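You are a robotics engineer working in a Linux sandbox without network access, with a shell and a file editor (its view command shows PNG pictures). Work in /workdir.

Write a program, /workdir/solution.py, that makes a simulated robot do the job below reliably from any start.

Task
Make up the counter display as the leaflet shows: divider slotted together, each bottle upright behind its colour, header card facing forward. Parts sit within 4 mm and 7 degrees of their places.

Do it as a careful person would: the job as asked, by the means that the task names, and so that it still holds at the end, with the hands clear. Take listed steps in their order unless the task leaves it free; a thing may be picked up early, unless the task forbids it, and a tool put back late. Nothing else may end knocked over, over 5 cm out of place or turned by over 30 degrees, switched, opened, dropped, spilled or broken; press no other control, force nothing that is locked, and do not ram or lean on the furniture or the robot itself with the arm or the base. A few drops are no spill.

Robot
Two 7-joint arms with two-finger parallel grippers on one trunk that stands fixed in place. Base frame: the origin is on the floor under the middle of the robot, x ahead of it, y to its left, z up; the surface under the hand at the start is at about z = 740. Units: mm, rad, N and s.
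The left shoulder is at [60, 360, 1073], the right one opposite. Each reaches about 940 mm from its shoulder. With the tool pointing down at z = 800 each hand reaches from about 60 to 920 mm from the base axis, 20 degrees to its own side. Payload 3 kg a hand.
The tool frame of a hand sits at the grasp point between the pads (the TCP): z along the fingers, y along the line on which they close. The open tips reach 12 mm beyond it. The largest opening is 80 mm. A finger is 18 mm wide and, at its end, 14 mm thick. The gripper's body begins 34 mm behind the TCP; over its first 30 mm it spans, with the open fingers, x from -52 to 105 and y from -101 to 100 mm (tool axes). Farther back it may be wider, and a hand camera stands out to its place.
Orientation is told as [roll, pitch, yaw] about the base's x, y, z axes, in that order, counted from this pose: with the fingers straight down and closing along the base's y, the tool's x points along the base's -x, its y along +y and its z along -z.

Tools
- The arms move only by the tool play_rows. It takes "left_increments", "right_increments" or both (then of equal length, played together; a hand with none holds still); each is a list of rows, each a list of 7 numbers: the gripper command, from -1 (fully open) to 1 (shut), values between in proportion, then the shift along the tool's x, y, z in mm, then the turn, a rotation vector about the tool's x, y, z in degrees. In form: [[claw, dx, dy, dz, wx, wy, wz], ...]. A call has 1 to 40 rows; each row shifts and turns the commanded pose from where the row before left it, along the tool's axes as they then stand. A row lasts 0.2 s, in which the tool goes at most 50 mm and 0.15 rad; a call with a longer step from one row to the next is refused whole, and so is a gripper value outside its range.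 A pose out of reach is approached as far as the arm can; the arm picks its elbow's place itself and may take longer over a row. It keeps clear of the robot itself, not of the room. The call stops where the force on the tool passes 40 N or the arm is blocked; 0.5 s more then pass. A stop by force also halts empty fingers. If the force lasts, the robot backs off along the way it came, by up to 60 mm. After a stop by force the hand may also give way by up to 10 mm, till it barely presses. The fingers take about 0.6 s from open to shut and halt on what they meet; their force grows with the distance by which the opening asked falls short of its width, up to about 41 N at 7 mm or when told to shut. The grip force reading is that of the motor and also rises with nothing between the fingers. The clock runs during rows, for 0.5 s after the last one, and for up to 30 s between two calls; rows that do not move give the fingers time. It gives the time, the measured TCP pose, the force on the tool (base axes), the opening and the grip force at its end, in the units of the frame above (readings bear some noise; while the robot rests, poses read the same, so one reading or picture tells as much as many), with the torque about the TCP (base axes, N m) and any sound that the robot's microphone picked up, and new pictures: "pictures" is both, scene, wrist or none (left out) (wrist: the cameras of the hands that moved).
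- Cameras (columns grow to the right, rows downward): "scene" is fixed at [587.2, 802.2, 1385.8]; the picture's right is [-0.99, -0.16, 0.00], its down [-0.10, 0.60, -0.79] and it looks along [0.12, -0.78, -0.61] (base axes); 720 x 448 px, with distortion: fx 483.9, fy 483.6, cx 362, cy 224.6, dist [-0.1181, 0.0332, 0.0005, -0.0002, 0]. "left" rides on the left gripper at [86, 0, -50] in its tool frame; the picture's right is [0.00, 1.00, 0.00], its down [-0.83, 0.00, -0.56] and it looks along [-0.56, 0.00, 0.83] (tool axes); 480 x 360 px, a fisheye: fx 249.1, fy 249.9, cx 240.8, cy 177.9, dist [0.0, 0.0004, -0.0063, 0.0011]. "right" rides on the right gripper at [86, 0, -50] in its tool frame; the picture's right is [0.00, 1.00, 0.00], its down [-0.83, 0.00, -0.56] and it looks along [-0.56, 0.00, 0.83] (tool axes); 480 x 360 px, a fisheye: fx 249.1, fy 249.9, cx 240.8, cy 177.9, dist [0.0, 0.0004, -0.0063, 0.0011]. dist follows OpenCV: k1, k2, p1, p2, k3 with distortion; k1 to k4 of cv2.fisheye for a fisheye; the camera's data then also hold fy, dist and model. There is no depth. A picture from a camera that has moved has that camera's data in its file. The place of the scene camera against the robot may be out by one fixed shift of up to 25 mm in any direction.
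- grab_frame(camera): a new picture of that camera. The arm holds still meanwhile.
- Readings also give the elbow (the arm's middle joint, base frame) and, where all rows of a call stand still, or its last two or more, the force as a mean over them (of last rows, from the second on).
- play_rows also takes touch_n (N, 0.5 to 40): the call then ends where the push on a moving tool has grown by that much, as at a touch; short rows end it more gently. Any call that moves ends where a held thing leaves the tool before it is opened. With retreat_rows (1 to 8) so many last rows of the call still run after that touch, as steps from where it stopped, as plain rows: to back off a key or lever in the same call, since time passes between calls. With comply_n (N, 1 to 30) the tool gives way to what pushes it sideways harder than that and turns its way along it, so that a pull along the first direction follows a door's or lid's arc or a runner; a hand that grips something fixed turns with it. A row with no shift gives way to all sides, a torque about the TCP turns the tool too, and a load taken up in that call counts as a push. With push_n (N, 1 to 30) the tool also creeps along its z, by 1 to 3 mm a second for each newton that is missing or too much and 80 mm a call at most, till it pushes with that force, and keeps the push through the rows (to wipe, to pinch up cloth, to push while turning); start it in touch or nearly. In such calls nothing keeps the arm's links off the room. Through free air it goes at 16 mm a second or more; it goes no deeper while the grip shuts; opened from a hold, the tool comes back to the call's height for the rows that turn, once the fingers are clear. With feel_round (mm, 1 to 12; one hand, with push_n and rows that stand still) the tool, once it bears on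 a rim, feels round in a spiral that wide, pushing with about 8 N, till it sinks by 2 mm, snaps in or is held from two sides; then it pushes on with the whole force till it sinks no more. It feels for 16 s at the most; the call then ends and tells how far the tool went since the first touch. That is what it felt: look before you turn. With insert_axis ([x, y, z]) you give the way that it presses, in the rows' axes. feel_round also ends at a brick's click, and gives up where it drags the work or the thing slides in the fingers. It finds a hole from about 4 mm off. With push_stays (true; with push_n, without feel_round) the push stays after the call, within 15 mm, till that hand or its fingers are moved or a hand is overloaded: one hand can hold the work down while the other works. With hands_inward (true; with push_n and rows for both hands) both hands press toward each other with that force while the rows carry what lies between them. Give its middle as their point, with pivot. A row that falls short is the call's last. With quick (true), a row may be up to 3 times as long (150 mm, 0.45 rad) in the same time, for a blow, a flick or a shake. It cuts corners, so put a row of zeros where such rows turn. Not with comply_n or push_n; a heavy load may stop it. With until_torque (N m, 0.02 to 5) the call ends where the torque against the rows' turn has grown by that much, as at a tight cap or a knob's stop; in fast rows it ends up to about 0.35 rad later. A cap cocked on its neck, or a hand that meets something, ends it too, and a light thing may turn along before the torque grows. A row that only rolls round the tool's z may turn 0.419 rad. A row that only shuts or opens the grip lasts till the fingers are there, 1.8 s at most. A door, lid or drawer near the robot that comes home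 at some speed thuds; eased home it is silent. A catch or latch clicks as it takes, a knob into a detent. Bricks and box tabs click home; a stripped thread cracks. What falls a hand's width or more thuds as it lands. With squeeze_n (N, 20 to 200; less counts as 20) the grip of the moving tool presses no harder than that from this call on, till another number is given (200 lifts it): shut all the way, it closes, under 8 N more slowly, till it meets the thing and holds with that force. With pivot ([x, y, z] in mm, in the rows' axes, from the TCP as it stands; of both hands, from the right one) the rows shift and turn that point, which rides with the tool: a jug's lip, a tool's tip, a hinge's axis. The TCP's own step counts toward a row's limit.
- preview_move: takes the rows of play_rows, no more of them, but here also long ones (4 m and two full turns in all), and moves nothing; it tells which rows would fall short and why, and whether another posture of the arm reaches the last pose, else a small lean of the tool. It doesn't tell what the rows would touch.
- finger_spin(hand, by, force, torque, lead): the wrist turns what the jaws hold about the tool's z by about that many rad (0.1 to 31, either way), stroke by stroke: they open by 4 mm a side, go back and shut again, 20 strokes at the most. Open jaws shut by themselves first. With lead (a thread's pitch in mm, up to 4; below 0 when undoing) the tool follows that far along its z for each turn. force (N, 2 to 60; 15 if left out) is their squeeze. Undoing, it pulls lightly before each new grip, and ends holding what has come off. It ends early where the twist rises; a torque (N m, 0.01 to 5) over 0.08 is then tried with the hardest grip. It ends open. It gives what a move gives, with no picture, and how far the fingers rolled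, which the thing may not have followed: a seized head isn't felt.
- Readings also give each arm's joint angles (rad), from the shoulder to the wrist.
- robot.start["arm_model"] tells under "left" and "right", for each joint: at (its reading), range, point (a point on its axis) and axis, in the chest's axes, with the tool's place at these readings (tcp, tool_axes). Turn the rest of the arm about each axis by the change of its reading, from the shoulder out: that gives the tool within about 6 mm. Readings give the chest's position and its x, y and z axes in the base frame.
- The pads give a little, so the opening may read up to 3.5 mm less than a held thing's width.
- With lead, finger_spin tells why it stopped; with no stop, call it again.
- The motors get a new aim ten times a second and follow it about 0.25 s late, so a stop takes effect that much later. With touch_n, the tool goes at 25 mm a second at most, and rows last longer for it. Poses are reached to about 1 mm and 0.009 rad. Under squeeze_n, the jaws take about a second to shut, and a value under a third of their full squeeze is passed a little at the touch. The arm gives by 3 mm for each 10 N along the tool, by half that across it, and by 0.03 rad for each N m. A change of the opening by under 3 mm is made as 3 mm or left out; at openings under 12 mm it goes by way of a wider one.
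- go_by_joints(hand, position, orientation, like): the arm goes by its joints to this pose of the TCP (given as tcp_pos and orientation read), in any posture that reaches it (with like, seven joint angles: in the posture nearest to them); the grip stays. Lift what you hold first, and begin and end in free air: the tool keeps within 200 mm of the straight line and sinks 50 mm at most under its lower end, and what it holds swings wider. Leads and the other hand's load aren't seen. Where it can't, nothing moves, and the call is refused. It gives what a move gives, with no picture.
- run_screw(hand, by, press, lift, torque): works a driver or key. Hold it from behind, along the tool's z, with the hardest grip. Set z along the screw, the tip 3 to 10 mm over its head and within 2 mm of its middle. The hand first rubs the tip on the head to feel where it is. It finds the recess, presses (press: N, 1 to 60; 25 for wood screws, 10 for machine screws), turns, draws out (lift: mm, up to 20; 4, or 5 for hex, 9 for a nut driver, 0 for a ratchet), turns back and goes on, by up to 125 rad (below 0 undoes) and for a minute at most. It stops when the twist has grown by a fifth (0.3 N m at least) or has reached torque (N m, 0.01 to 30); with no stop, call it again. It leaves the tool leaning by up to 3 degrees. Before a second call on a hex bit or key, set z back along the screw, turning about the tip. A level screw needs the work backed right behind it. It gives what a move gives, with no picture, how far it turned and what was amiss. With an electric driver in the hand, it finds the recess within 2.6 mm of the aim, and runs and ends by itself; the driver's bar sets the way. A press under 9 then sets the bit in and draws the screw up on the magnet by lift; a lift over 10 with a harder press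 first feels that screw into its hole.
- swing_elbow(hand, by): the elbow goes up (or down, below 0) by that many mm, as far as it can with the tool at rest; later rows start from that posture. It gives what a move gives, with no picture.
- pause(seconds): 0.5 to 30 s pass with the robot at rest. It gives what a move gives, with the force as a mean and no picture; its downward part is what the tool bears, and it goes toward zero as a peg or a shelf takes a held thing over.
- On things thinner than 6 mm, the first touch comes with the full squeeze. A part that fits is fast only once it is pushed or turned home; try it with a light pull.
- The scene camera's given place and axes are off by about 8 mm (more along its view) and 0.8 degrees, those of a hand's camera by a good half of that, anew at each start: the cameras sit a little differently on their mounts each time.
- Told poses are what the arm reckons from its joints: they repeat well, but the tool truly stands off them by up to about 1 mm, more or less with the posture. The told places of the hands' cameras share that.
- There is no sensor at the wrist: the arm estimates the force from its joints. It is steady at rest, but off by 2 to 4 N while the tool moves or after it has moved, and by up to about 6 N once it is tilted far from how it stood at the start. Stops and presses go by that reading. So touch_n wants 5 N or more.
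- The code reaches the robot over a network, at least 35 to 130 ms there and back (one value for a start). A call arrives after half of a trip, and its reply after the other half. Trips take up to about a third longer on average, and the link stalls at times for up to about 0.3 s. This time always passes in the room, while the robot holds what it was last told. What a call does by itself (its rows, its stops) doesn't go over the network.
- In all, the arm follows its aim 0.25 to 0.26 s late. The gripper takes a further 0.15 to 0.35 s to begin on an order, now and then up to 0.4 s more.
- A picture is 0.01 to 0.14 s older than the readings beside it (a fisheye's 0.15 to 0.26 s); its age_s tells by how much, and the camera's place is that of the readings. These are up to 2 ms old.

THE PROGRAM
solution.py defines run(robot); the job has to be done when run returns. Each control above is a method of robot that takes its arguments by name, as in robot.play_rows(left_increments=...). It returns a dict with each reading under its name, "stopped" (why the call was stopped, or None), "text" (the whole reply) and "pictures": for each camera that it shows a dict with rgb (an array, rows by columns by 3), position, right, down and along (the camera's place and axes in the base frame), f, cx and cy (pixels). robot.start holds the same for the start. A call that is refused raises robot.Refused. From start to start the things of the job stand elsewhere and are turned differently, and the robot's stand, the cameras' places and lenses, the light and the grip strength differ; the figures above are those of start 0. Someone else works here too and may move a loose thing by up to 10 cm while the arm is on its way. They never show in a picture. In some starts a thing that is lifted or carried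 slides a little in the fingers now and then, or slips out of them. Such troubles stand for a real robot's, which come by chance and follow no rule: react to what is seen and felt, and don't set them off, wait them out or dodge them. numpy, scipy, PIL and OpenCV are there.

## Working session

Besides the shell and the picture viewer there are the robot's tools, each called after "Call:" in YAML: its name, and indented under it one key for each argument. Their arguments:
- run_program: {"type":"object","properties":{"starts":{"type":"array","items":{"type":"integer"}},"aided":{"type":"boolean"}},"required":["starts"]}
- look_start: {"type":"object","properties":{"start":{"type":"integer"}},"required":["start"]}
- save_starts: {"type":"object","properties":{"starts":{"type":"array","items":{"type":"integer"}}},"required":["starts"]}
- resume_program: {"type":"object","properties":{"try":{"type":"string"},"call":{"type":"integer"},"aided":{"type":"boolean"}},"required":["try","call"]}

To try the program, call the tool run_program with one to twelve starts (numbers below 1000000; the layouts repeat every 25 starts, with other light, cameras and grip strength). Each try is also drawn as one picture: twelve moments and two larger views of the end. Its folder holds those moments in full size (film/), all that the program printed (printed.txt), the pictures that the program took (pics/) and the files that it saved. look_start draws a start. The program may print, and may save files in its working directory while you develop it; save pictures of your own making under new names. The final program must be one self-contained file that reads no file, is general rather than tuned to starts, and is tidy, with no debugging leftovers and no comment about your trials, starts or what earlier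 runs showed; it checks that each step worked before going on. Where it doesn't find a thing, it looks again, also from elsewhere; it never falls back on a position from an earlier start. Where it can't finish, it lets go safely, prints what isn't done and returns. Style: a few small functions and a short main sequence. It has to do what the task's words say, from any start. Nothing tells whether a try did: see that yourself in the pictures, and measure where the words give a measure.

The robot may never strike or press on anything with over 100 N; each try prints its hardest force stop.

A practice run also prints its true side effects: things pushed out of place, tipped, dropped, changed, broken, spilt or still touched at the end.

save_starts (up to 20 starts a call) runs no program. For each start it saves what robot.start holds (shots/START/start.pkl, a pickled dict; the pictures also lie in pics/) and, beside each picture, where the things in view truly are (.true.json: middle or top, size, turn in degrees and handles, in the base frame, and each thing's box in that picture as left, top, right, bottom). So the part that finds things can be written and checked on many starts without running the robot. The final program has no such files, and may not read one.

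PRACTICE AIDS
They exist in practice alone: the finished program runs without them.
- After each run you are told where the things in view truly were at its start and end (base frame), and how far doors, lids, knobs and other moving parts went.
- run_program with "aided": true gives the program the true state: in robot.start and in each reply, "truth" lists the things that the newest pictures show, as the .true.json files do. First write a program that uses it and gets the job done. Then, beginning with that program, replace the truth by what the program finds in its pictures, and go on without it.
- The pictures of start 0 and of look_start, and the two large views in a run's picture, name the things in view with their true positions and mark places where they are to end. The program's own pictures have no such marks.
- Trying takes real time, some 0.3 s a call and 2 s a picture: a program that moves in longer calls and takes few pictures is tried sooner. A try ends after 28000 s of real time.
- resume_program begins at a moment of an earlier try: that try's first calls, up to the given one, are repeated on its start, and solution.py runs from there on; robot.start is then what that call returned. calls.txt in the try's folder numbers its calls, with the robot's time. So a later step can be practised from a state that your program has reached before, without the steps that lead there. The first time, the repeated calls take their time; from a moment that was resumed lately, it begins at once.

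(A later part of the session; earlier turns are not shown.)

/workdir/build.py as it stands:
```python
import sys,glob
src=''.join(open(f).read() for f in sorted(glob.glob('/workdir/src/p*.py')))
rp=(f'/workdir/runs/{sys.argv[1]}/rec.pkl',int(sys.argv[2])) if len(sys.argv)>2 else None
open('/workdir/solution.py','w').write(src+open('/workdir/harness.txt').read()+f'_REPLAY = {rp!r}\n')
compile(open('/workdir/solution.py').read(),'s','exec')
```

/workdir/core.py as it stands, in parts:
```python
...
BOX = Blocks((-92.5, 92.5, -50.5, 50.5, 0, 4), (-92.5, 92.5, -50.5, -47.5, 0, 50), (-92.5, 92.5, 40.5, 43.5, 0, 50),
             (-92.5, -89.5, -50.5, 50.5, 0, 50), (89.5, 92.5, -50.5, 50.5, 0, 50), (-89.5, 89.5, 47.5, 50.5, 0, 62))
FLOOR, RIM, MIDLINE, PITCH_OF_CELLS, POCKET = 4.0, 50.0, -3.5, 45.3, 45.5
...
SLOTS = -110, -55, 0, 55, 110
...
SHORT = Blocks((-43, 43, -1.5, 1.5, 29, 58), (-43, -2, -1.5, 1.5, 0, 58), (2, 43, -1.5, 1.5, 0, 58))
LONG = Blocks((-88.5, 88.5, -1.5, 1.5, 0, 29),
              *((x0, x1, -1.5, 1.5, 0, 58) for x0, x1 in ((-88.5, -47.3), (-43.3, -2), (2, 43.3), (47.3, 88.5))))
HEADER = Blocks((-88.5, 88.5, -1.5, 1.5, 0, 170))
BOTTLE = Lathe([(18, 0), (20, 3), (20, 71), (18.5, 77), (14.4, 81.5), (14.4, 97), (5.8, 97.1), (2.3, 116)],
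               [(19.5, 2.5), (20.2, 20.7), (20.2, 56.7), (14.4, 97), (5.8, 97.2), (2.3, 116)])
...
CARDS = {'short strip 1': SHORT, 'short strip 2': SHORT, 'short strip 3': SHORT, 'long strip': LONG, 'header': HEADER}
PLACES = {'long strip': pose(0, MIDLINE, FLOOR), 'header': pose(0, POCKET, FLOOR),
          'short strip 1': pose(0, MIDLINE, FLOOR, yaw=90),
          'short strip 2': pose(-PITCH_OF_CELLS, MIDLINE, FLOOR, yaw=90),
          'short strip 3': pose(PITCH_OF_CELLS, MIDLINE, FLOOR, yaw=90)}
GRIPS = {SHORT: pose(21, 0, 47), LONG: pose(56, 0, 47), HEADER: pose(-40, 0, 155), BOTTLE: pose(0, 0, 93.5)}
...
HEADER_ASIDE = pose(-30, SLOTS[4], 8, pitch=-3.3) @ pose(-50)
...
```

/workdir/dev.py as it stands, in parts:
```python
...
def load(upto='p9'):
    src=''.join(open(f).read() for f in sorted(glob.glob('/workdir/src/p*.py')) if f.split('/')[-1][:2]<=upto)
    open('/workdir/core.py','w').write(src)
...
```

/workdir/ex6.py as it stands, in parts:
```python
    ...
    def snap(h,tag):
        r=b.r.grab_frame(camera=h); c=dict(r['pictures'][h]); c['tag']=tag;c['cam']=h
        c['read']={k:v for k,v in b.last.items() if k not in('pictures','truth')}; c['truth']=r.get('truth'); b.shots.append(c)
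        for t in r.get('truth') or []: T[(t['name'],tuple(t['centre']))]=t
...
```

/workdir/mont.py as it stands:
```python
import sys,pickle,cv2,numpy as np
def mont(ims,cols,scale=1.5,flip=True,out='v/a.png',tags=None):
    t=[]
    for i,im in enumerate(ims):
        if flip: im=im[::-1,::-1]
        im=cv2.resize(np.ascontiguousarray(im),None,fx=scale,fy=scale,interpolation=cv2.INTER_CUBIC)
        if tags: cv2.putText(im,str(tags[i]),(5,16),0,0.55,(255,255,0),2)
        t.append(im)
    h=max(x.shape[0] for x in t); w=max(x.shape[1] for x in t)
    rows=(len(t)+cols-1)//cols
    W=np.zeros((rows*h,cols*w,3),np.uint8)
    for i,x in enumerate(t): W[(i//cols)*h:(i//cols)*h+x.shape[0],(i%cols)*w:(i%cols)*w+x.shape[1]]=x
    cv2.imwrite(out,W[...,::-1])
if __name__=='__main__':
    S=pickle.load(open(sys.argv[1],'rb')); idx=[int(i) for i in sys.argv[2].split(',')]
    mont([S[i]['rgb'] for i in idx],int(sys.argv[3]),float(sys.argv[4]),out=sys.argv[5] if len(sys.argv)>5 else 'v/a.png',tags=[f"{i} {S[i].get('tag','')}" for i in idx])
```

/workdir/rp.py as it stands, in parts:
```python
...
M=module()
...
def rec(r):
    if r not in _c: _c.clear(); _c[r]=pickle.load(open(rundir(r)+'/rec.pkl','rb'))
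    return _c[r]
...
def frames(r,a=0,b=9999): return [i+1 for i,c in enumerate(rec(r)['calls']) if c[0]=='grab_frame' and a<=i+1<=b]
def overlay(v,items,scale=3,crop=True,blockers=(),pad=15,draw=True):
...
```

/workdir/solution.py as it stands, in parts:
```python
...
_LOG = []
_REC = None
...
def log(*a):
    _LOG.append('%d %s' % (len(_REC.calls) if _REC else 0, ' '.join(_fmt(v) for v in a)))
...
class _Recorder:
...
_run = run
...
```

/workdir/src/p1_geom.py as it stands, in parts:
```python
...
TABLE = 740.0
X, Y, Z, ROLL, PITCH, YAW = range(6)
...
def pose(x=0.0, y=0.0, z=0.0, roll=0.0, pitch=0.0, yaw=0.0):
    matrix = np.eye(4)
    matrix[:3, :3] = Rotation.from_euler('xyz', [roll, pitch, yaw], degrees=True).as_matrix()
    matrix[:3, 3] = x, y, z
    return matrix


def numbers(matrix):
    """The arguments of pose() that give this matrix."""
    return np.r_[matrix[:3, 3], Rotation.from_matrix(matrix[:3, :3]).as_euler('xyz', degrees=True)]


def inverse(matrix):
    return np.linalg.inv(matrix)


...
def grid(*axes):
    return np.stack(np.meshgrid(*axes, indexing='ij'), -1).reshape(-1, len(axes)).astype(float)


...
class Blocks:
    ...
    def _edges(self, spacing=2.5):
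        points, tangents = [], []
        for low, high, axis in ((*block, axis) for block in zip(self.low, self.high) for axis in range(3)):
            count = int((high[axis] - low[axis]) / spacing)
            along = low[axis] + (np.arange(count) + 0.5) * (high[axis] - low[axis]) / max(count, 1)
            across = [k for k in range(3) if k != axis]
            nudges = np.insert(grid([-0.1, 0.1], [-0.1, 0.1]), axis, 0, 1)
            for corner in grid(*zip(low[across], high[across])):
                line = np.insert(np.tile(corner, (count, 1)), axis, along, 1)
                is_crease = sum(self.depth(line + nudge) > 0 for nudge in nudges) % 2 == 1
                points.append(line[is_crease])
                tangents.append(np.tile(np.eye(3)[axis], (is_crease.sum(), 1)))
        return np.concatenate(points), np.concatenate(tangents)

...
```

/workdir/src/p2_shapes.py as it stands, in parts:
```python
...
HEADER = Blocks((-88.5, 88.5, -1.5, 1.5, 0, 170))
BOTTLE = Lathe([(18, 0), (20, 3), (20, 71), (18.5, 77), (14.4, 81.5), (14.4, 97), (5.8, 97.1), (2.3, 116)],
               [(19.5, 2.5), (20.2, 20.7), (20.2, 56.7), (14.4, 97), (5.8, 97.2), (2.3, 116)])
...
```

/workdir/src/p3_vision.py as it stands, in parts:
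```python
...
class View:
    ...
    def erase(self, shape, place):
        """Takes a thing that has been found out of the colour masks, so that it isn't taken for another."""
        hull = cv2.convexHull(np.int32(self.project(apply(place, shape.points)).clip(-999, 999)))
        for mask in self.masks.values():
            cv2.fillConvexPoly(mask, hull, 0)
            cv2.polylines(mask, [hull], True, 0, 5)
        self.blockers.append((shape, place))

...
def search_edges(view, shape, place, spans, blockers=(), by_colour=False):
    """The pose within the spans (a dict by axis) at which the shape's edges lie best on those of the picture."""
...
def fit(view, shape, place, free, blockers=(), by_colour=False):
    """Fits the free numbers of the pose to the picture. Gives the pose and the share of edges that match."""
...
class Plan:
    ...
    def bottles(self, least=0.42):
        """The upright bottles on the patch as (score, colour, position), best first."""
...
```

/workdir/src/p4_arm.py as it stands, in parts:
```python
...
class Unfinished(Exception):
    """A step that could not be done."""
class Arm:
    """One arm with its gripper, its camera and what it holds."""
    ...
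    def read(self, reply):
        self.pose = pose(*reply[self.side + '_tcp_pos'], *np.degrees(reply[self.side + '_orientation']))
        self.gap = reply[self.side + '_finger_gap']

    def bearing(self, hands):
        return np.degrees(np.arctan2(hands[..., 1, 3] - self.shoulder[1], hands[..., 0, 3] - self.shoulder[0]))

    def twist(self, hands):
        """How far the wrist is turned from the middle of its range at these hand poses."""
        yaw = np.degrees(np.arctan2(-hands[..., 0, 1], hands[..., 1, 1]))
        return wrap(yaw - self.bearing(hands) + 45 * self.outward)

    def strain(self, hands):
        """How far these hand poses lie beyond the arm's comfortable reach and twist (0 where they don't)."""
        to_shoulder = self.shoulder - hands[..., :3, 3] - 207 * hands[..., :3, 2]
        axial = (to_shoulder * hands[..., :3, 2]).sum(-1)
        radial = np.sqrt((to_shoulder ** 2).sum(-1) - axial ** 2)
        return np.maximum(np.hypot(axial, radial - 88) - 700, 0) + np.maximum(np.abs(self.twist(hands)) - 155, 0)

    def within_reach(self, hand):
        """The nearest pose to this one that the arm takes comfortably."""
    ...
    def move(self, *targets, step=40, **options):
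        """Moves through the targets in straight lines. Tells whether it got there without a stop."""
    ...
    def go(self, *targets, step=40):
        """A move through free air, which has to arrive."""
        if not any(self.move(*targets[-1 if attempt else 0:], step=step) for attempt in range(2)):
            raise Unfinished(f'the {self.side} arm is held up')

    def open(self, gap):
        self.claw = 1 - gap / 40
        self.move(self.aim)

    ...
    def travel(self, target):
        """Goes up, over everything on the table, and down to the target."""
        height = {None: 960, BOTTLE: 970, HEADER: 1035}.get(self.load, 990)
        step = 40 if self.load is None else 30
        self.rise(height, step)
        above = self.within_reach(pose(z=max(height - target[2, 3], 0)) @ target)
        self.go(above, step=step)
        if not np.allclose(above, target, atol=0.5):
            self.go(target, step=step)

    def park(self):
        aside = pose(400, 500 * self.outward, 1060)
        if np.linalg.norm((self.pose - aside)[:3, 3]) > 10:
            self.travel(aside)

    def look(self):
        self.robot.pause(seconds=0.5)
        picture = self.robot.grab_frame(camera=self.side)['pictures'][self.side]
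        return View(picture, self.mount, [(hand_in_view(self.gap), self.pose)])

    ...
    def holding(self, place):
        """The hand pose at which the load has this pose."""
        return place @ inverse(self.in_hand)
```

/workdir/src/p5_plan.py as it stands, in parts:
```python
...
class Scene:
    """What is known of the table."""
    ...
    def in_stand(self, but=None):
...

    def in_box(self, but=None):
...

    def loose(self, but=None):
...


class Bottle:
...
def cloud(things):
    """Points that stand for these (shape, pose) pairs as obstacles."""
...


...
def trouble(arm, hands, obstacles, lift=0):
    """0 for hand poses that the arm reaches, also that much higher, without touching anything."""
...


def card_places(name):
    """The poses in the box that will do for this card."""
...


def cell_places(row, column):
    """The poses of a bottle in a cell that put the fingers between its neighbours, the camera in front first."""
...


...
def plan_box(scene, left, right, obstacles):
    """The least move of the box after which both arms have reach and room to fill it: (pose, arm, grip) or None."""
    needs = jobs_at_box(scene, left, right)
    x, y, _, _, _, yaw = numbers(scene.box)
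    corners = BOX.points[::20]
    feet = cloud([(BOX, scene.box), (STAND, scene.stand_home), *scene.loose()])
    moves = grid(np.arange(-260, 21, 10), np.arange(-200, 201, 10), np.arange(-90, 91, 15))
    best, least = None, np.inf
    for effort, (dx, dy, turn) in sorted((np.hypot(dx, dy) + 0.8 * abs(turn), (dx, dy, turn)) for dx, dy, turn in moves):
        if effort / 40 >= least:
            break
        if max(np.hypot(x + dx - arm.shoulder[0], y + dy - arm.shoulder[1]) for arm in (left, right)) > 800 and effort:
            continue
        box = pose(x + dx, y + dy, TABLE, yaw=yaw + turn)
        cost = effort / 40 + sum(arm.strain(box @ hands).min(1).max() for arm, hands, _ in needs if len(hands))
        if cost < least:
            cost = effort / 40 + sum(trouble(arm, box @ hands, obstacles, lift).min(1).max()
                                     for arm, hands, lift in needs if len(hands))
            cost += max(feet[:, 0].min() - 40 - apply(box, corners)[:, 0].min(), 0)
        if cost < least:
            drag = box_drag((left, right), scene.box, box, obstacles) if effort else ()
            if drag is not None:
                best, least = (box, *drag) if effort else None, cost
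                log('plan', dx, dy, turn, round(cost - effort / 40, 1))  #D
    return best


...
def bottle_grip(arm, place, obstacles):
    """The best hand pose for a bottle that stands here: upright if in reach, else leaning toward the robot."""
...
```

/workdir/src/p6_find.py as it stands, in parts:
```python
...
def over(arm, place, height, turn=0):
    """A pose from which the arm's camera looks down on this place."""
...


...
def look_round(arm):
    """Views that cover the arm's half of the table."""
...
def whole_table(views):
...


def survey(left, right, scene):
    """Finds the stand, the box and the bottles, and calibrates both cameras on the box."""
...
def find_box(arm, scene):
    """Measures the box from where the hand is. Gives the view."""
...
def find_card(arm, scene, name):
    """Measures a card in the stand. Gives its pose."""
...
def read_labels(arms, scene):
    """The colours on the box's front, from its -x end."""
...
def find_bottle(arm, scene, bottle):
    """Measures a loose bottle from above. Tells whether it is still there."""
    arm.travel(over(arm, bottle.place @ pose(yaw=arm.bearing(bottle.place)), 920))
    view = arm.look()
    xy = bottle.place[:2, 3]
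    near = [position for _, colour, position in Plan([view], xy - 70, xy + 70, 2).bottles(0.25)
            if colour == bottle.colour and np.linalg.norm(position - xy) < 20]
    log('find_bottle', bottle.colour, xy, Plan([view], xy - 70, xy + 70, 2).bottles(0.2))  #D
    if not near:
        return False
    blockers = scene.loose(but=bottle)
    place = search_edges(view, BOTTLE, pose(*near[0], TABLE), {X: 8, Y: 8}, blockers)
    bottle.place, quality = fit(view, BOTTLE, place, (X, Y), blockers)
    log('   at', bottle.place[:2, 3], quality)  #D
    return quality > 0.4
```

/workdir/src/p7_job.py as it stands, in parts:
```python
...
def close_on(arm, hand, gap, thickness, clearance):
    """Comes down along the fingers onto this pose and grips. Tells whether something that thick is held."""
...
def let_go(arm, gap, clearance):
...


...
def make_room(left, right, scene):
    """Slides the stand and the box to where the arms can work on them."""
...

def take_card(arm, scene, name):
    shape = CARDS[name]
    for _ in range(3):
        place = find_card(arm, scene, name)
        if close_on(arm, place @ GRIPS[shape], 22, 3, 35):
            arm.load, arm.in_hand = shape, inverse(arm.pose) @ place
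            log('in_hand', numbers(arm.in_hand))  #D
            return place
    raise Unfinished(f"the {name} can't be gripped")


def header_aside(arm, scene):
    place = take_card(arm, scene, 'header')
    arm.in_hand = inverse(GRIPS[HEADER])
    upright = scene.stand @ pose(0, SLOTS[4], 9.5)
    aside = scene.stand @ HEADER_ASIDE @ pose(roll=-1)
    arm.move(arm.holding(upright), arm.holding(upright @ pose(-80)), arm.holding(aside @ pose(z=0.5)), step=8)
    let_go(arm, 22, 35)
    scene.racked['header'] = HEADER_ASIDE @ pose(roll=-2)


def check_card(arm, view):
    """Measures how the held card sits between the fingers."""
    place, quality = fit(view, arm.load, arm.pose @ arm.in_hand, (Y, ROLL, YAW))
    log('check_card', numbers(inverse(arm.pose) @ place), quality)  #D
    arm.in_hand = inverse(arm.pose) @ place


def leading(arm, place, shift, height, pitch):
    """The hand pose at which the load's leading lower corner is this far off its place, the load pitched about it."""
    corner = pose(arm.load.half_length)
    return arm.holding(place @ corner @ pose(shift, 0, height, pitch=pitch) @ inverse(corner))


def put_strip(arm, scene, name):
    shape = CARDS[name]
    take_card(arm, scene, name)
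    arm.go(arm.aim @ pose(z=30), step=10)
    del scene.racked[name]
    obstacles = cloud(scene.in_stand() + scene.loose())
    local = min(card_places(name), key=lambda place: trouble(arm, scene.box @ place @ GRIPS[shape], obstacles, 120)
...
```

View /workdir/v/a.png

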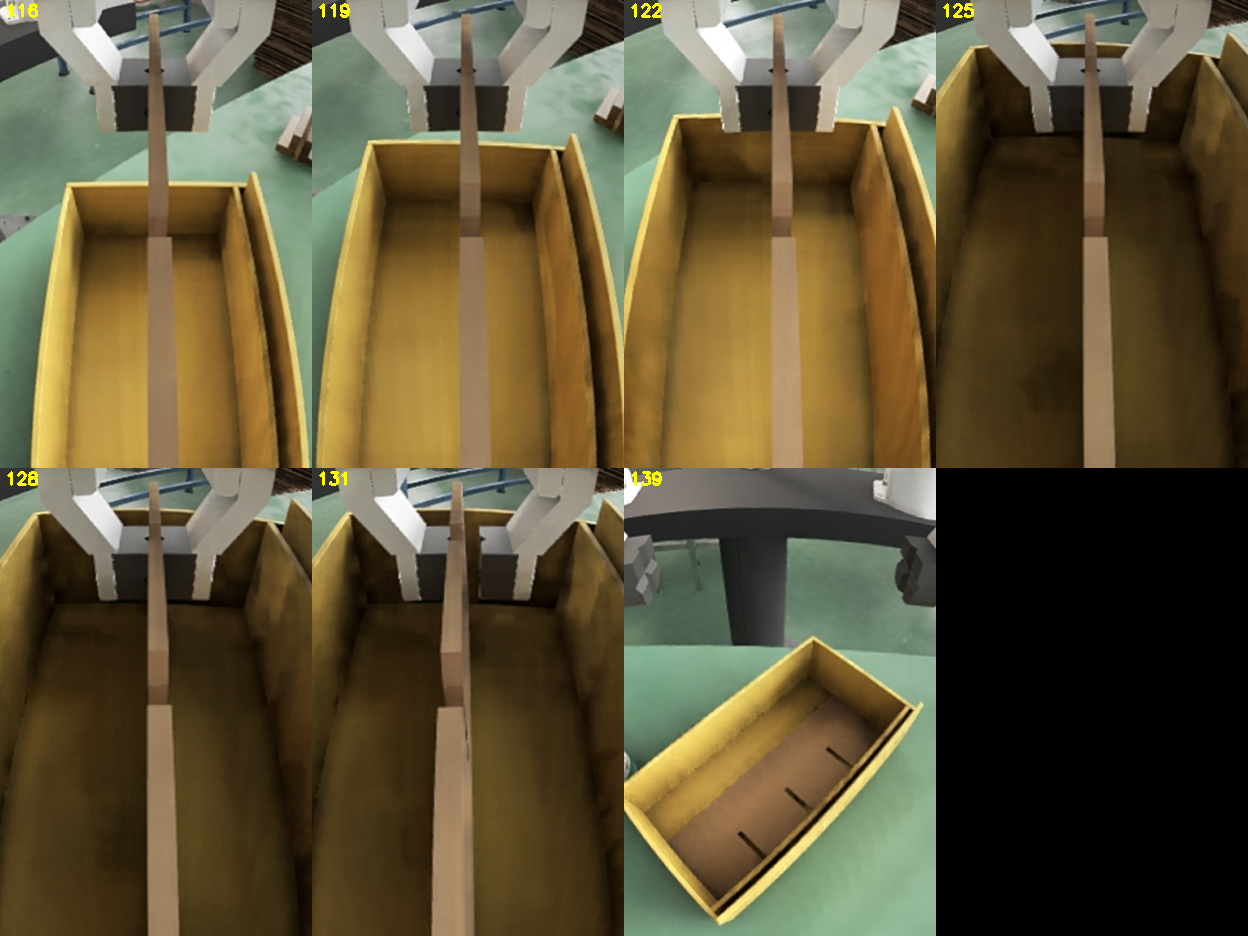

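```bash
cd /workdir; python - <<'E'
s=open('src/p1_geom.py').read()
s=s.replace('''            count = int((high[axis] - low[axis]) / spacing)
            along = low[axis] + (np.arange(count) + 0.5) * (high[axis] - low[axis]) / max(count, 1)
''','''            count = max(int((high[axis] - low[axis]) / spacing), 3)
            along = low[axis] + (np.arange(count) + 0.5) * (high[axis] - low[axis]) / count
''')
open('src/p1_geom.py','w').write(s)
s=open('src/p5_plan.py').read()
s=s.replace('''                log('plan', dx, dy, turn, round(cost - effort / 40, 1))  #D
    return best''','''                note = dx, dy, turn, round(cost - effort / 40, 1)  #D
    log('plan', note)  #D
    return best''')
open('src/p5_plan.py','w').write(s)
s=open('src/p7_job.py').read()
s=s[:s.index('def take_card')]+'''def take_card(arm, scene, name):
    shape = CARDS[name]
    for _ in range(3):
        place = find_card(arm, scene, name)
        if close_on(arm, place @ GRIPS[shape], 22, 3, 35):
            x, _, z, _, pitch, _ = numbers(inverse(arm.pose) @ place)
            arm.load, arm.in_hand = shape, pose(x, 0, z, pitch=pitch)
            log('in_hand', numbers(inverse(arm.pose) @ place))  #D
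            return place
    raise Unfinished(f"the {name} can't be gripped")


def header_aside(arm, scene):
    take_card(arm, scene, 'header')
    upright = scene.stand @ pose(0, SLOTS[4], 9.5)
    aside = scene.stand @ HEADER_ASIDE @ pose(roll=-1)
    arm.move(arm.holding(upright), arm.holding(upright @ pose(-80)), arm.holding(aside @ pose(z=0.5)), step=8)
    let_go(arm, 22, 35)
    scene.racked['header'] = HEADER_ASIDE @ pose(roll=-2)


def card_in_hand(arm, view):
    """Where the view shows the card between the fingers, in the hand's frame, and the quality of that fit."""
    place = search_edges(view, arm.load, arm.pose @ arm.in_hand, {Y: 3, YAW: 1.5})
    place, quality = fit(view, arm.load, place, (Y, YAW))
    full, q2 = fit(view, arm.load, place, (X, Y, Z, PITCH, YAW))  #D
    log('card_in_hand', numbers(inverse(arm.pose) @ place), quality, numbers(inverse(place) @ full), q2)  #D
    return inverse(arm.pose) @ place, quality


LEAD_INS = {LONG: (4, 8, 2.5, 0), SHORT: (5, 4, 1.2, 0), HEADER: (2, 5, 2.5, 1.5)}


def lower_card(arm, place):
    """Lowers the held card into the box, one corner first. Tells whether it came down to the floor."""
    tilt, dip, inset, setback = LEAD_INS[arm.load]
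    end = np.sign(GRIPS[arm.load][0, 3])
    corner = pose(end * arm.load.half_length)

    def at(x, y, z, pitch):
        return arm.holding(place @ corner @ pose(end * x, y, z, pitch=end * pitch) @ inverse(corner))

    rim = RIM - FLOOR
    arm.go(at(-inset, -setback, rim + 18, tilt), step=15)
    snap(arm)  #D
    way = [at(-inset, -setback, rim + 2, tilt), at(-inset, setback * 0.8, rim + 2, tilt)] if setback else []
    way += [at(-inset, setback * 0.6, rim - dip, tilt), at(1.2, 0, rim - dip, tilt), at(0.7, 0, rim - dip, 0),
            at(0.3, 0, rim - dip - 5, 0), at(0.3, 0, 3, 0)]
    if arm.move(*way, step=4, touch_n=6):
        arm.move(at(0.3, 0, -4, 0), step=1.5, touch_n=5)
    log('seated', numbers(inverse(place) @ arm.pose @ arm.in_hand))  #D
    snap(arm)  #D
    return (inverse(place) @ arm.pose @ arm.in_hand)[2, 3] < 2.5


def stand_free(arm):
    """Opens the fingers a little until the card is seen to stand upright between them."""
    for _ in range(4):
        arm.open(7)
        if abs((card_in_hand(arm, arm.look())[0] @ inverse(arm.in_hand))[1, 3]) < 1.2:
            return
        arm.open(0)
        arm.move(arm.aim @ pose(z=3))
        arm.move(arm.aim @ pose(z=-6), step=1, touch_n=5)


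def put_card(arm, scene, name):
    shape = CARDS[name]
    take_card(arm, scene, name)
    arm.go(pose(z=30) @ arm.aim, step=10)
    del scene.racked[name]
    obstacles = cloud(scene.in_stand() + scene.loose())
    local = min(card_places(name), key=lambda place: trouble(arm, scene.box @ place @ GRIPS[shape], obstacles, 120)
                + abs(arm.twist(scene.box @ place @ GRIPS[shape])) / 1000)
    if shape is SHORT:
        offset = scene.placed['long strip'][:3, 3] - PLACES['long strip'][:3, 3]
        local = pose(*offset[:2].clip(-0.8, 0.8)) @ local
    arm.travel(arm.holding(scene.box @ local @ pose(z=125 if shape is HEADER else 75)))
    for attempt in range(4):
        arm.in_hand, _ = card_in_hand(arm, find_box(arm, scene))
        if lower_card(arm, scene.box @ local):
            break
        arm.go(pose(z=(scene.box @ local)[2, 3] + 75 - (arm.pose @ arm.in_hand)[2, 3]) @ arm.aim, step=6)
    else:
        raise Unfinished(f"the {name} doesn't go in")
    if shape is LONG:
        stand_free(arm)
    let_go(arm, 7 if shape is LONG else 14, 35)
    arm.open(80)
    scene.placed[name] = local
    arm.travel(over(arm, scene.box, 1000 if shape is HEADER else 920, numbers(local)[YAW] + (45 if arm.twist(arm.aim) < 0 else -45)))
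    view = find_box(arm, scene)
    blockers = [(BOX, scene.box), *scene.in_box(but=name)]
    seen = search_edges(view, shape, scene.box @ local, {X: 3, Y: 4}, blockers)
    seen, quality = fit(view, shape, seen, (X, Y, YAW), blockers)
    log('placed', name, numbers(inverse(scene.box @ PLACES[name]) @ seen), quality)  #D
    scene.placed[name] = inverse(scene.box) @ seen
    if quality < 0.5:
        raise Unfinished(f"the {name} isn't in its place")


def obstacles_for(scene, bottle):
    return cloud([(BOX, scene.box), *scene.in_box(), *scene.in_stand(), *scene.loose(but=bottle)])


def set_down_nearer(arm, scene, bottle):
    """Stands the held bottle on a free spot that the upright hand reaches."""
    obstacles = obstacles_for(scene, bottle)
    here = bottle.place[:2, 3]
    turn = numbers(bottle.place)[YAW] - arm.bearing(bottle.place)
    for xy in sorted(scene.spots, key=lambda xy: np.linalg.norm(xy - here)):
        place = pose(*xy, TABLE, yaw=arm.bearing(pose(*xy)) + turn)
        upright = place @ GRIPS[BOTTLE]
        if (np.linalg.norm(obstacles[:, :2] - xy, axis=1).min() > 45 and arm.strain(pose(z=60) @ upright) == 0
                and trouble(arm, arm.holding(place), obstacles, 50) == 0):
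            break
    else:
        raise Unfinished('there is no free spot for a bottle')
    arm.travel(arm.holding(place @ pose(z=12)))
    arm.move(arm.holding(place @ pose(z=-6)), step=2, touch_n=5)
    let_go(arm, 48, 45)
    bottle.place = place


def take_bottle(arm, scene, colour):
    for _ in range(6):
        bottle = min((each for each in scene.bottles if each.colour == colour), default=None,
                     key=lambda each: np.linalg.norm(each.place[:3, 3] - arm.shoulder))
        arm.open(80)
        if bottle is None or not find_bottle(arm, scene, bottle):
            views = look_round(arm)
            for view, thing in itertools.product(views, [(BOX, scene.box), *scene.in_box(), *scene.in_stand()]):
                view.erase(*thing)
            scene.bottles = [Bottle(*found[1:]) for found in whole_table(views).bottles()]
            continue
        hand = bottle_grip(arm, bottle.place, obstacles_for(scene, bottle))
        log('bottle grip', numbers(hand), trouble(arm, hand, obstacles_for(scene, bottle), 50))  #D
        bottle.place = pose(*bottle.place[:3, 3], yaw=numbers(hand)[YAW])
        if close_on(arm, hand, 48, 28.8, 45):
            x, _, z, _, pitch, _ = numbers(inverse(arm.pose) @ bottle.place)
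            arm.load, arm.in_hand = BOTTLE, pose(x, 0, z, pitch=pitch)
            log('in_hand', numbers(inverse(arm.pose) @ bottle.place))  #D
            if abs(pitch) < 2.5:
                scene.bottles.remove(bottle)
                return
            set_down_nearer(arm, scene, bottle)
    raise Unfinished(f"a {colour} bottle can't be picked up")


def bottle_in_hand(arm, view):
    place = search_edges(view, BOTTLE, arm.pose @ arm.in_hand, {X: 3, Y: 2})
    place, quality = fit(view, BOTTLE, place, (X, Y))
    full, q2 = fit(view, BOTTLE, place, (X, Y, Z, ROLL, PITCH))  #D
    log('bottle_in_hand', numbers(inverse(arm.pose) @ place), quality, numbers(inverse(place) @ full), q2)  #D
    return inverse(arm.pose) @ place, quality


def put_bottle(arm, scene, row, column):
    take_bottle(arm, scene, scene.labels[column])
    obstacles = cloud(scene.in_stand() + scene.loose())
    local = min(cell_places(row, column), key=lambda place: trouble(arm, scene.box @ place @ GRIPS[BOTTLE], obstacles, 130))
    arm.travel(arm.holding(scene.box @ local @ pose(z=130)))
    arm.in_hand, _ = bottle_in_hand(arm, find_box(arm, scene))
    for attempt in range(4):
        arm.go(arm.holding(scene.box @ local @ pose(z=66)), step=15)
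        arm.in_hand, _ = bottle_in_hand(arm, find_box(arm, scene))
        place = scene.box @ local
        if arm.move(*(arm.holding(place @ pose(z=z)) for z in (63, 4)), step=5, touch_n=7):
            arm.move(arm.holding(place @ pose(z=-5)), step=2, touch_n=5)
        log('seated', numbers(inverse(place) @ arm.pose @ arm.in_hand))  #D
        if (inverse(place) @ arm.pose @ arm.in_hand)[2, 3] < 3:
            break
    else:
        raise Unfinished("a bottle doesn't go in")
    let_go(arm, 39, 45)
    scene.placed[row, column] = local


def run(robot):
    left, right, scene = Arm(robot, 'left'), Arm(robot, 'right'), Scene()
    survey(left, right, scene)
    spots = np.array([bottle.place[:2, 3] for bottle in scene.bottles])
    scene.spots = grid(*(np.arange(low, high, 15) for low, high in zip(spots.min(0), spots.max(0))))
    make_room(left, right, scene)
    scene.labels = read_labels((left, right), scene)
    log(scene.labels)  #D
    right.park()
    header_aside(left, scene)
    for name in ('long strip', 'short strip 1', 'short strip 2', 'short strip 3'):
        put_card(left, scene, name)
    left.park()
    for row, column in itertools.product(range(2), range(4)):
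        put_bottle(right, scene, row, column)
    right.park()
    put_card(left, scene, 'header')
    left.park()
'''
open('src/p7_job.py','w').write(s)
E
python build.py 011_start0 104
```

```text
(no output)
```

Call:
resume_program:
  try: "011_start0"
  call: 104
  aided: true

```text
start 0: the program ran to its end; ended at 484 s after 233 calls; force stops 0; side effects: none; picture: runs/012_start0/film.png
truly, at the start (base frame, mm): counter box middle [808.0, 113.0, 771.0], turned -12.0 degrees; long divider strip middle [765.0, 358.0, 777.0], turned -76.0 degrees; short divider strip middle [605.0, 318.0, 777.0], turned -76.0 degrees; short divider strip middle [659.0, 332.0, 777.0], turned -76.0 degrees; short divider strip middle [712.0, 345.0, 777.0], turned -76.0 degrees; header card middle [817.0, 371.0, 833.0], turned -76.0 degrees; blue display bottle middle [670.0, -41.0, 797.0], turned -144.0 degrees; white display bottle middle [588.0, -137.0, 797.0], turned -75.0 degrees; pink display bottle middle [623.0, -311.0, 797.0], turned -90.0 degrees; orange display bottle middle [734.0, -136.0, 797.0], turned -116.0 degrees; blue display bottle middle [740.0, -295.0, 797.0], turned -93.0 degrees; white display bottle middle [889.0, -102.0, 797.0], turned -61.0 degrees; orange display bottle middle [860.0, -213.0, 797.0], turned -103.0 degrees; pink display bottle middle [904.0, -302.0, 797.0], turned -80.0 degrees; purple display bottle middle [725.0, -232.0, 797.0], turned -67.0 degrees; strip stand middle [712.0, 345.0, 752.0], turned -76.0 degrees
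truly, at the end (base frame, mm): counter box middle [662.0, 84.0, 771.0], turned -42.0 degrees; long divider strip middle [660.0, 81.0, 773.0], turned 138.0 degrees; short divider strip middle [660.0, 81.0, 773.0], turned -132.0 degrees; short divider strip middle [626.0, 112.0, 773.0], turned -132.0 degrees; short divider strip middle [694.0, 50.0, 773.0], turned -133.0 degrees; header card middle [803.0, 456.0, 830.0], turned -75.0 degrees; blue display bottle middle [670.0, -41.0, 797.0], turned -144.0 degrees; white display bottle middle [659.0, 114.0, 801.0], turned -96.0 degrees; pink display bottle middle [625.0, 143.0, 801.0], turned -92.0 degrees; orange display bottle middle [693.0, 82.0, 801.0], turned -137.0 degrees; blue display bottle middle [726.0, 52.0, 801.0], turned -126.0 degrees; white display bottle middle [889.0, -102.0, 797.0], turned -61.0 degrees; orange display bottle middle [860.0, -213.0, 797.0], turned -103.0 degrees; pink display bottle middle [904.0, -302.0, 797.0], turned -80.0 degrees; purple display bottle middle [725.0, -232.0, 797.0], turned -67.0 degrees; sealed box carton middle [1120.0, -400.0, 805.0], turned -86.0 degrees
(z=clearance))
    ~~~~~~~~~~^^^^^^^^^^^^^^^^^^^^^^^^^^
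  File "solution.py", line 513, in travel
    self.go(above, step=step)
    ~~~~~~~^^^^^^^^^^^^^^^^^^
  File "solution.py", line 497, in go
    raise Unfinished(f'the {self.side} arm is held up')
<run_path>.Unfinished: the right arm is held up
```

```bash
cd /workdir; cat > lg <<'E'
#!/bin/bash
# lg run from to [all]
f=$(ls -d /workdir/runs/$1* | head -1)/log.txt
awk -v a=${2:-0} -v b=${3:-9999} '$1+0>=a && $1+0<=b' $f | if [ -n "$4" ]; then cat; else grep -v -e '^[0-9]*   [lr] .* $' -e 'snap$' -e 'changed by as much'; fi | sed -e 's/stopped in row \([0-9]*\) ([a-z ]*): the force on the tool changed.*/TOUCH \1/' | cut -c1-${W:-170}
E
chmod +x lg; ./lg 012 104
```

```text
104 find_stand [714.2 345.6 -75.8] moved [-0.4 0.3 0.1] 0.89 0.83
104 find_card long strip [0.0 55.0 8.0 0.0 0.0 0.0] 0.92
110 in_hand [-55.7 0.1 -47.4 0.1 -0.2 -0.0]
116 find_box [660.9 83.7 -42.4] moved [0.5 0.4 0.0] 0.94 0.96
116 card_in_hand [-55.7 -1.5 -47.4 -0.0 -0.2 0.2] 0.93 [-1.2 0.0 0.7 -0.0 0.7 -0.0] 0.93
121 seated [-0.8 -0.3 0.1 -0.1 0.1 0.1]
126 card_in_hand [-55.7 -0.9 -47.4 -0.0 -0.2 0.2] 0.64 [-3.1 -0.0 2.7 -0.0 0.8 -0.0] 0.92
134 find_box [661.6 83.5 -42.3] moved [0.7 0.3 0.1] 0.84 0.74
134 placed long strip [0.8 -0.5 0.0 0.0 0.0 179.7] 0.80
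139 find_stand [714.3 346.5 -75.8] moved [-0.8 0.3 0.0] 0.86 0.83
139 find_card short strip 1 [0.7 -110.1 8.0 -0.1 0.0 0.0] 0.95
145 in_hand [-20.8 0.4 -47.0 0.0 -0.0 0.0]
151 find_box [661.3 83.6 -42.2] moved [-0.3 -0.1 0.1] 0.95 0.77
151 card_in_hand [-20.8 0.1 -47.0 -0.0 -0.0 0.2] 0.64 [-4.2 0.1 2.9 0.0 1.5 -0.0] 0.94
156 seated [0.0 0.1 -0.1 -0.2 -0.1 -0.2]
166 find_box [662.3 83.6 -42.1] moved [0.7 0.6 0.1] 0.89 0.76
166 placed short strip 1 [0.2 -0.3 0.0 0.0 0.0 179.2] 0.81
171 find_stand [714.9 346.0 -75.7] moved [0.6 0.5 0.1] 0.88 0.89
171 find_card short strip 2 [0.9 -54.8 8.0 0.3 0.0 0.0] 0.94
177 in_hand [-20.7 0.2 -47.1 0.0 0.0 0.0]
183 find_box [662.0 83.3 -42.2] moved [0.0 -0.4 -0.0] 0.95 0.73
183 card_in_hand [-20.7 0.4 -47.1 0.0 0.0 0.1] 0.74 [-3.5 0.1 2.1 0.0 1.5 0.1] 0.80
188 seated [-0.3 -0.6 -0.0 -0.2 0.2 -0.0]
198 find_box [662.6 83.2 -42.2] moved [0.4 0.3 -0.1] 0.89 0.75
198 placed short strip 2 [-0.1 -0.1 0.0 0.0 0.0 179.7] 0.76
203 find_stand [715.4 346.7 -75.6] moved [-0.5 0.6 0.1] 0.84 0.89
203 find_card short strip 3 [1.2 0.3 8.0 0.5 0.0 0.0] 0.95
209 in_hand [-21.7 0.1 -46.7 0.0 0.0 0.2]
215 find_box [662.6 83.2 -42.3] moved [0.0 0.1 -0.0] 0.91 0.86
215 card_in_hand [-21.7 0.7 -46.7 0.0 0.0 0.6] 0.39 [-3.5 -0.0 2.9 -0.0 1.1 -0.4] 0.86
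220 seated [-0.2 0.9 0.2 0.1 0.2 -0.1]
230 find_box [663.3 83.5 -41.9] moved [0.3 0.6 0.4] 0.85 0.78
230 placed short strip 3 [0.4 -1.2 0.0 0.0 0.0 178.5] 0.75
237 find_bottle pink [620.0 -310.0] ((0.78 pink [614.0 -312.0]) (0.30 white [656.0 -298.0]))
237    at [621.6 -310.9] 0.81
237 bottle grip [621.6 -310.9 833.5 0.0 0.0 5.0] 0.00
243 in_hand [0.0 -1.1 -93.9 -0.3 0.0 0.2]
248 find_box [659.7 83.1 -42.6] moved [-2.4 -2.7 -0.8] 0.80 0.81
248 bottle_in_hand [0.4 -0.4 -93.9 -0.0 0.0 0.0] 0.60 [-0.4 -0.5 -0.4 -0.6 0.7 -0.0] 0.67
251 find_box [660.2 83.1 -42.6] moved [0.4 0.4 0.1] 0.82 0.89
251 bottle_in_hand [-0.5 -1.0 -93.9 -0.0 0.0 0.0] 0.64 [-0.2 -0.5 -0.1 -0.6 0.6 -0.0] 0.68
253 seated [-0.3 -0.0 0.3 -0.2 0.1 -0.0]
261 find_bottle white [595.0 -140.0] ((0.77 white [579.0 -142.0]))
261    at [587.0 -137.0] 0.75
261 bottle grip [587.0 -137.0 833.5 0.0 0.0 22.9] 0.00
267 in_hand [0.5 0.1 -92.9 0.0 0.0 -0.0]
272 find_box [660.1 83.6 -42.7] moved [-0.4 0.3 -0.1] 0.82 0.74
272 bottle_in_hand [0.8 0.0 -92.9 0.0 0.0 0.0] 0.54 [-0.3 -0.3 -0.6 -0.4 1.2 -0.0] 0.59
275 find_box [660.4 83.5 -42.7] moved [0.2 0.2 0.0] 0.84 0.85
275 bottle_in_hand [0.1 -0.1 -92.9 0.0 0.0 0.0] 0.56 [-0.2 -0.4 -0.8 -0.5 1.1 -0.0] 0.65
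277 seated [0.0 1.1 0.3 0.2 0.1 0.2]
285 find_bottle orange [735.0 -135.0] ((0.80 orange [723.0 -137.0]))
285    at [728.3 -137.0] 0.46
285 bottle grip [728.3 -137.0 833.5 0.0 0.0 18.5] 0.00
291 in_hand [0.4 0.0 -93.5 0.0 0.0 -0.2]
296 find_box [660.6 83.9 -42.7] moved [-0.2 0.4 -0.0] 0.84 0.70
296 bottle_in_hand [2.5 0.2 -93.5 0.0 0.0 -0.0] 0.55 [0.2 -0.2 -0.5 -0.3 0.3 -0.0] 0.62
299 find_box [661.1 83.8 -42.7] moved [0.5 0.3 0.0] 0.82 0.85
299 bottle_in_hand [4.2 0.8 -93.5 0.0 0.0 -0.0] 0.72 [-0.7 -0.6 -0.0 -0.6 0.8 -0.0] 0.80
301 seated [0.7 0.3 0.9 -0.0 -0.1 -0.2]
309 find_bottle blue [740.0 -295.0] ((0.77 blue [730.0 -295.0]))
309    at [734.1 -295.1] 0.51
309 bottle grip [734.1 -295.1 833.5 0.0 0.0 35.5] 0.00
315 in_hand [-0.1 0.1 -93.8 0.0 0.0 0.1]
320 find_box [660.9 84.7 -42.6] moved [-0.8 0.6 0.0] 0.89 0.60
320 bottle_in_hand [3.0 -1.7 -93.8 0.0 0.0 -0.0] 0.49 [-0.0 -0.4 0.1 -0.5 0.1 -0.0] 0.49
323 find_box [661.3 84.4 -42.7] moved [0.5 0.1 -0.1] 0.83 0.74
323 bottle_in_hand [2.9 -1.6 -93.8 -0.0 0.0 -0.0] 0.55 [-0.2 -0.2 -0.4 -0.3 0.7 -0.0] 0.54
325 seated [0.5 0.5 -0.2 0.1 0.1 0.1]
333 find_bottle pink [905.0 -305.0] ((0.80 pink [899.0 -303.0]) (0.33 pink [937.0 -299.0]))
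333    at [902.8 -302.5] 0.86
333 bottle grip [902.8 -302.5 835.9 0.0 20.0 168.9] 0.00
336   r [887.7 -299.5 960.0 0.0 20.0 168.9] e [35.7 16.4 12.6 14.9 17.3 -131.6] g 48.10 F (-0.90 -0.70 -0.50) ASTRAY
337   r [887.7 -299.5 960.0 0.0 20.0 168.9] e [36.4 15.5 13.2 15.4 17.0 -128.0] g 48.10 F (-1.20 0.40 -0.60) ASTRAY
337 Traceback (most recent call last):
337 cpu 22.93
```

```bash
cd /workdir; python - <<'E'
from rp import *
r='012'; ims=[]
for n,xy in ((285,(734,-136)),(309,(740,-295)),(333,(904,-302)),(261,(588,-137))):
    v=view(r,n); ims.append(overlay(v,[(BOTTLE,pose(*xy,740))],3,pad=25))
for n in (296,299,320,323):
    v=view(r,n); ims.append(cv2.resize(v.rgb[:,60:420].astype(np.uint8),(340,340),interpolation=cv2.INTER_AREA))
mont(ims,4,1,True)
print(rec(r)['calls'][335][2].get('text','')[:400])
E
```

```text
(no output)
```

View /workdir/v/a.png

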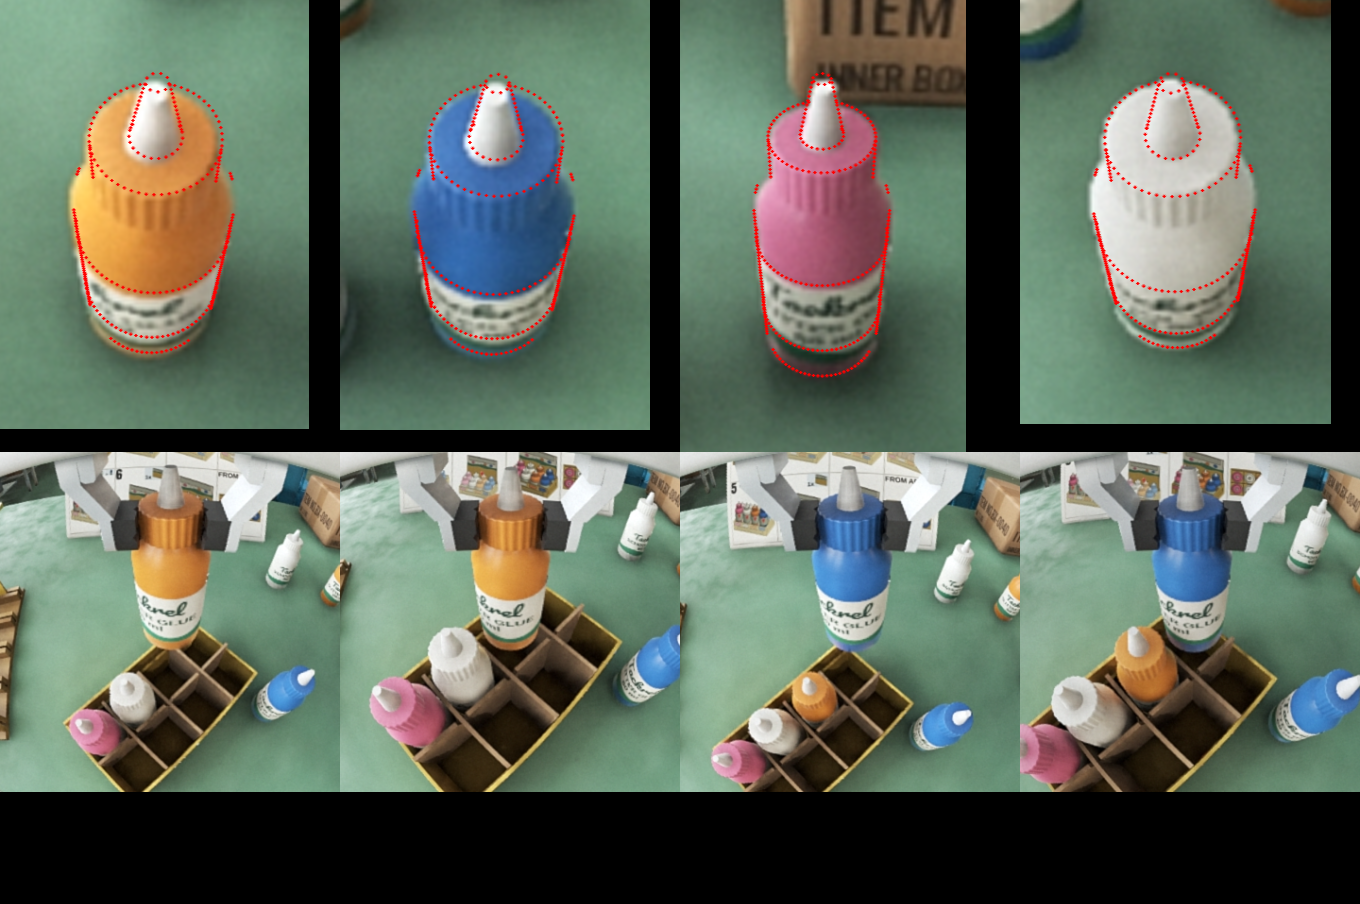

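```bash
cd /workdir; python - <<'E'
import cv2,numpy as np
im=cv2.imread('start0/pics/000_scene.png'); print(im.shape)
import pickle,glob
from rp import *
r='012'
best=[n for n in frames(r,0,62)]
print(best)
v=view(r,best[2]); 
ims=[view(r,n).rgb.astype(np.uint8)[200:,:] for n in (best[2],best[6])]
mont(ims,1,2.6,True)
E
```

```text
(448, 720, 3)
[4, 7, 10, 13, 17, 20, 23, 26, 30, 34, 38, 42, 47, 51, 55, 59]
```

View /workdir/v/a.png

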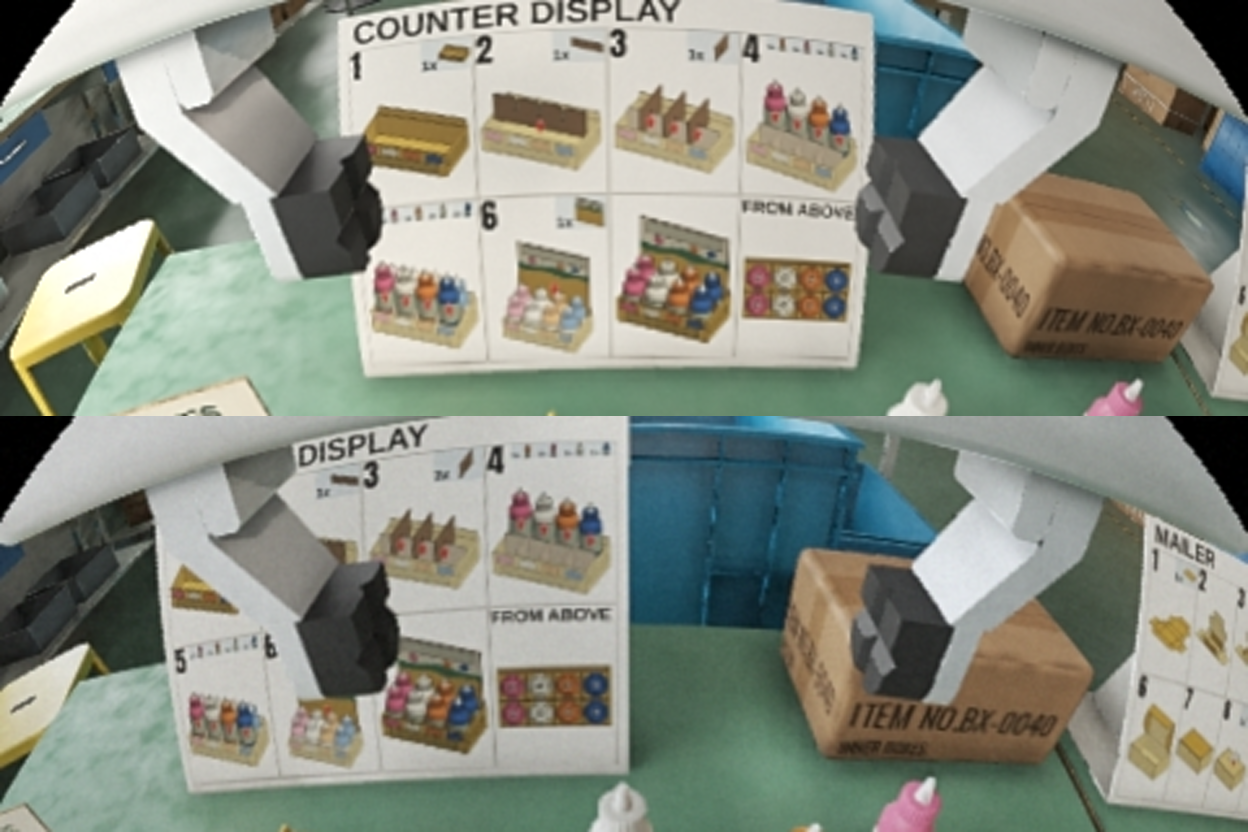

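```bash
cd /workdir; python - <<'E'
s=open('src/p2_shapes.py').read()
s=s.replace('(2.3, 116)','(2.3, 114)')
open('src/p2_shapes.py','w').write(s)
s=open('src/p4_arm.py').read()
s=s.replace('''        above = self.within_reach(pose(z=max(height - target[2, 3], 0)) @ target)
        self.go(above, step=step)
''','''        above = self.within_reach(pose(z=max(height - target[2, 3], 0)) @ target)
        if self.load is None:
            leaning = [hand for hand in (self.aim, above) if hand[2, 2] < 0.998]
            for hand in leaning * (np.abs(self.aim - above)[:3, :3].max() > 0.2):
                self.go(self.within_reach(pose(*hand[:3, 3], yaw=numbers(hand)[YAW])))
        self.go(above, step=step)
''')
open('src/p4_arm.py','w').write(s)
s=open('src/p6_find.py').read()
s=s.replace('''    place = search_edges(view, BOTTLE, pose(*near[0], TABLE), {X: 8, Y: 8}, blockers)
    bottle.place, quality = fit(view, BOTTLE, place, (X, Y), blockers)
''','''    place = pose(*near[0], TABLE, yaw=numbers(arm.pose)[YAW]) @ pose(7)
    for span in (12, 4):
        place = search_edges(view, BOTTLE, place, {X: span, Y: 5}, blockers)
    bottle.place, quality = fit(view, BOTTLE, place, (X, Y), blockers)
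''')
open('src/p6_find.py','w').write(s)
E
cat > replay.py <<'E'
"""python replay.py run [from to] : runs the current code over a recording"""
import sys,time
from rp import *
r=sys.argv[1]; old=rec(r)
M._REC=M._Recorder(None,old,len(old['calls']))
try: M._run(M._REC)
except M._End: pass
except BaseException as e:
    import traceback; M._LOG.append('%d '%len(M._REC.calls)+traceback.format_exc()[-300:])
a,b=(int(sys.argv[2]),int(sys.argv[3])) if len(sys.argv)>3 else (0,9999)
for l in M._LOG:
    if a<=int(l.split()[0])<=b and l.split()[1] not in ('l','r','snap'): print(l[:170])
E
python replay.py 012 237 400 | grep -e ' at ' -e bottle_in; python build.py 012_start0 333
```

```text
(no output)
```

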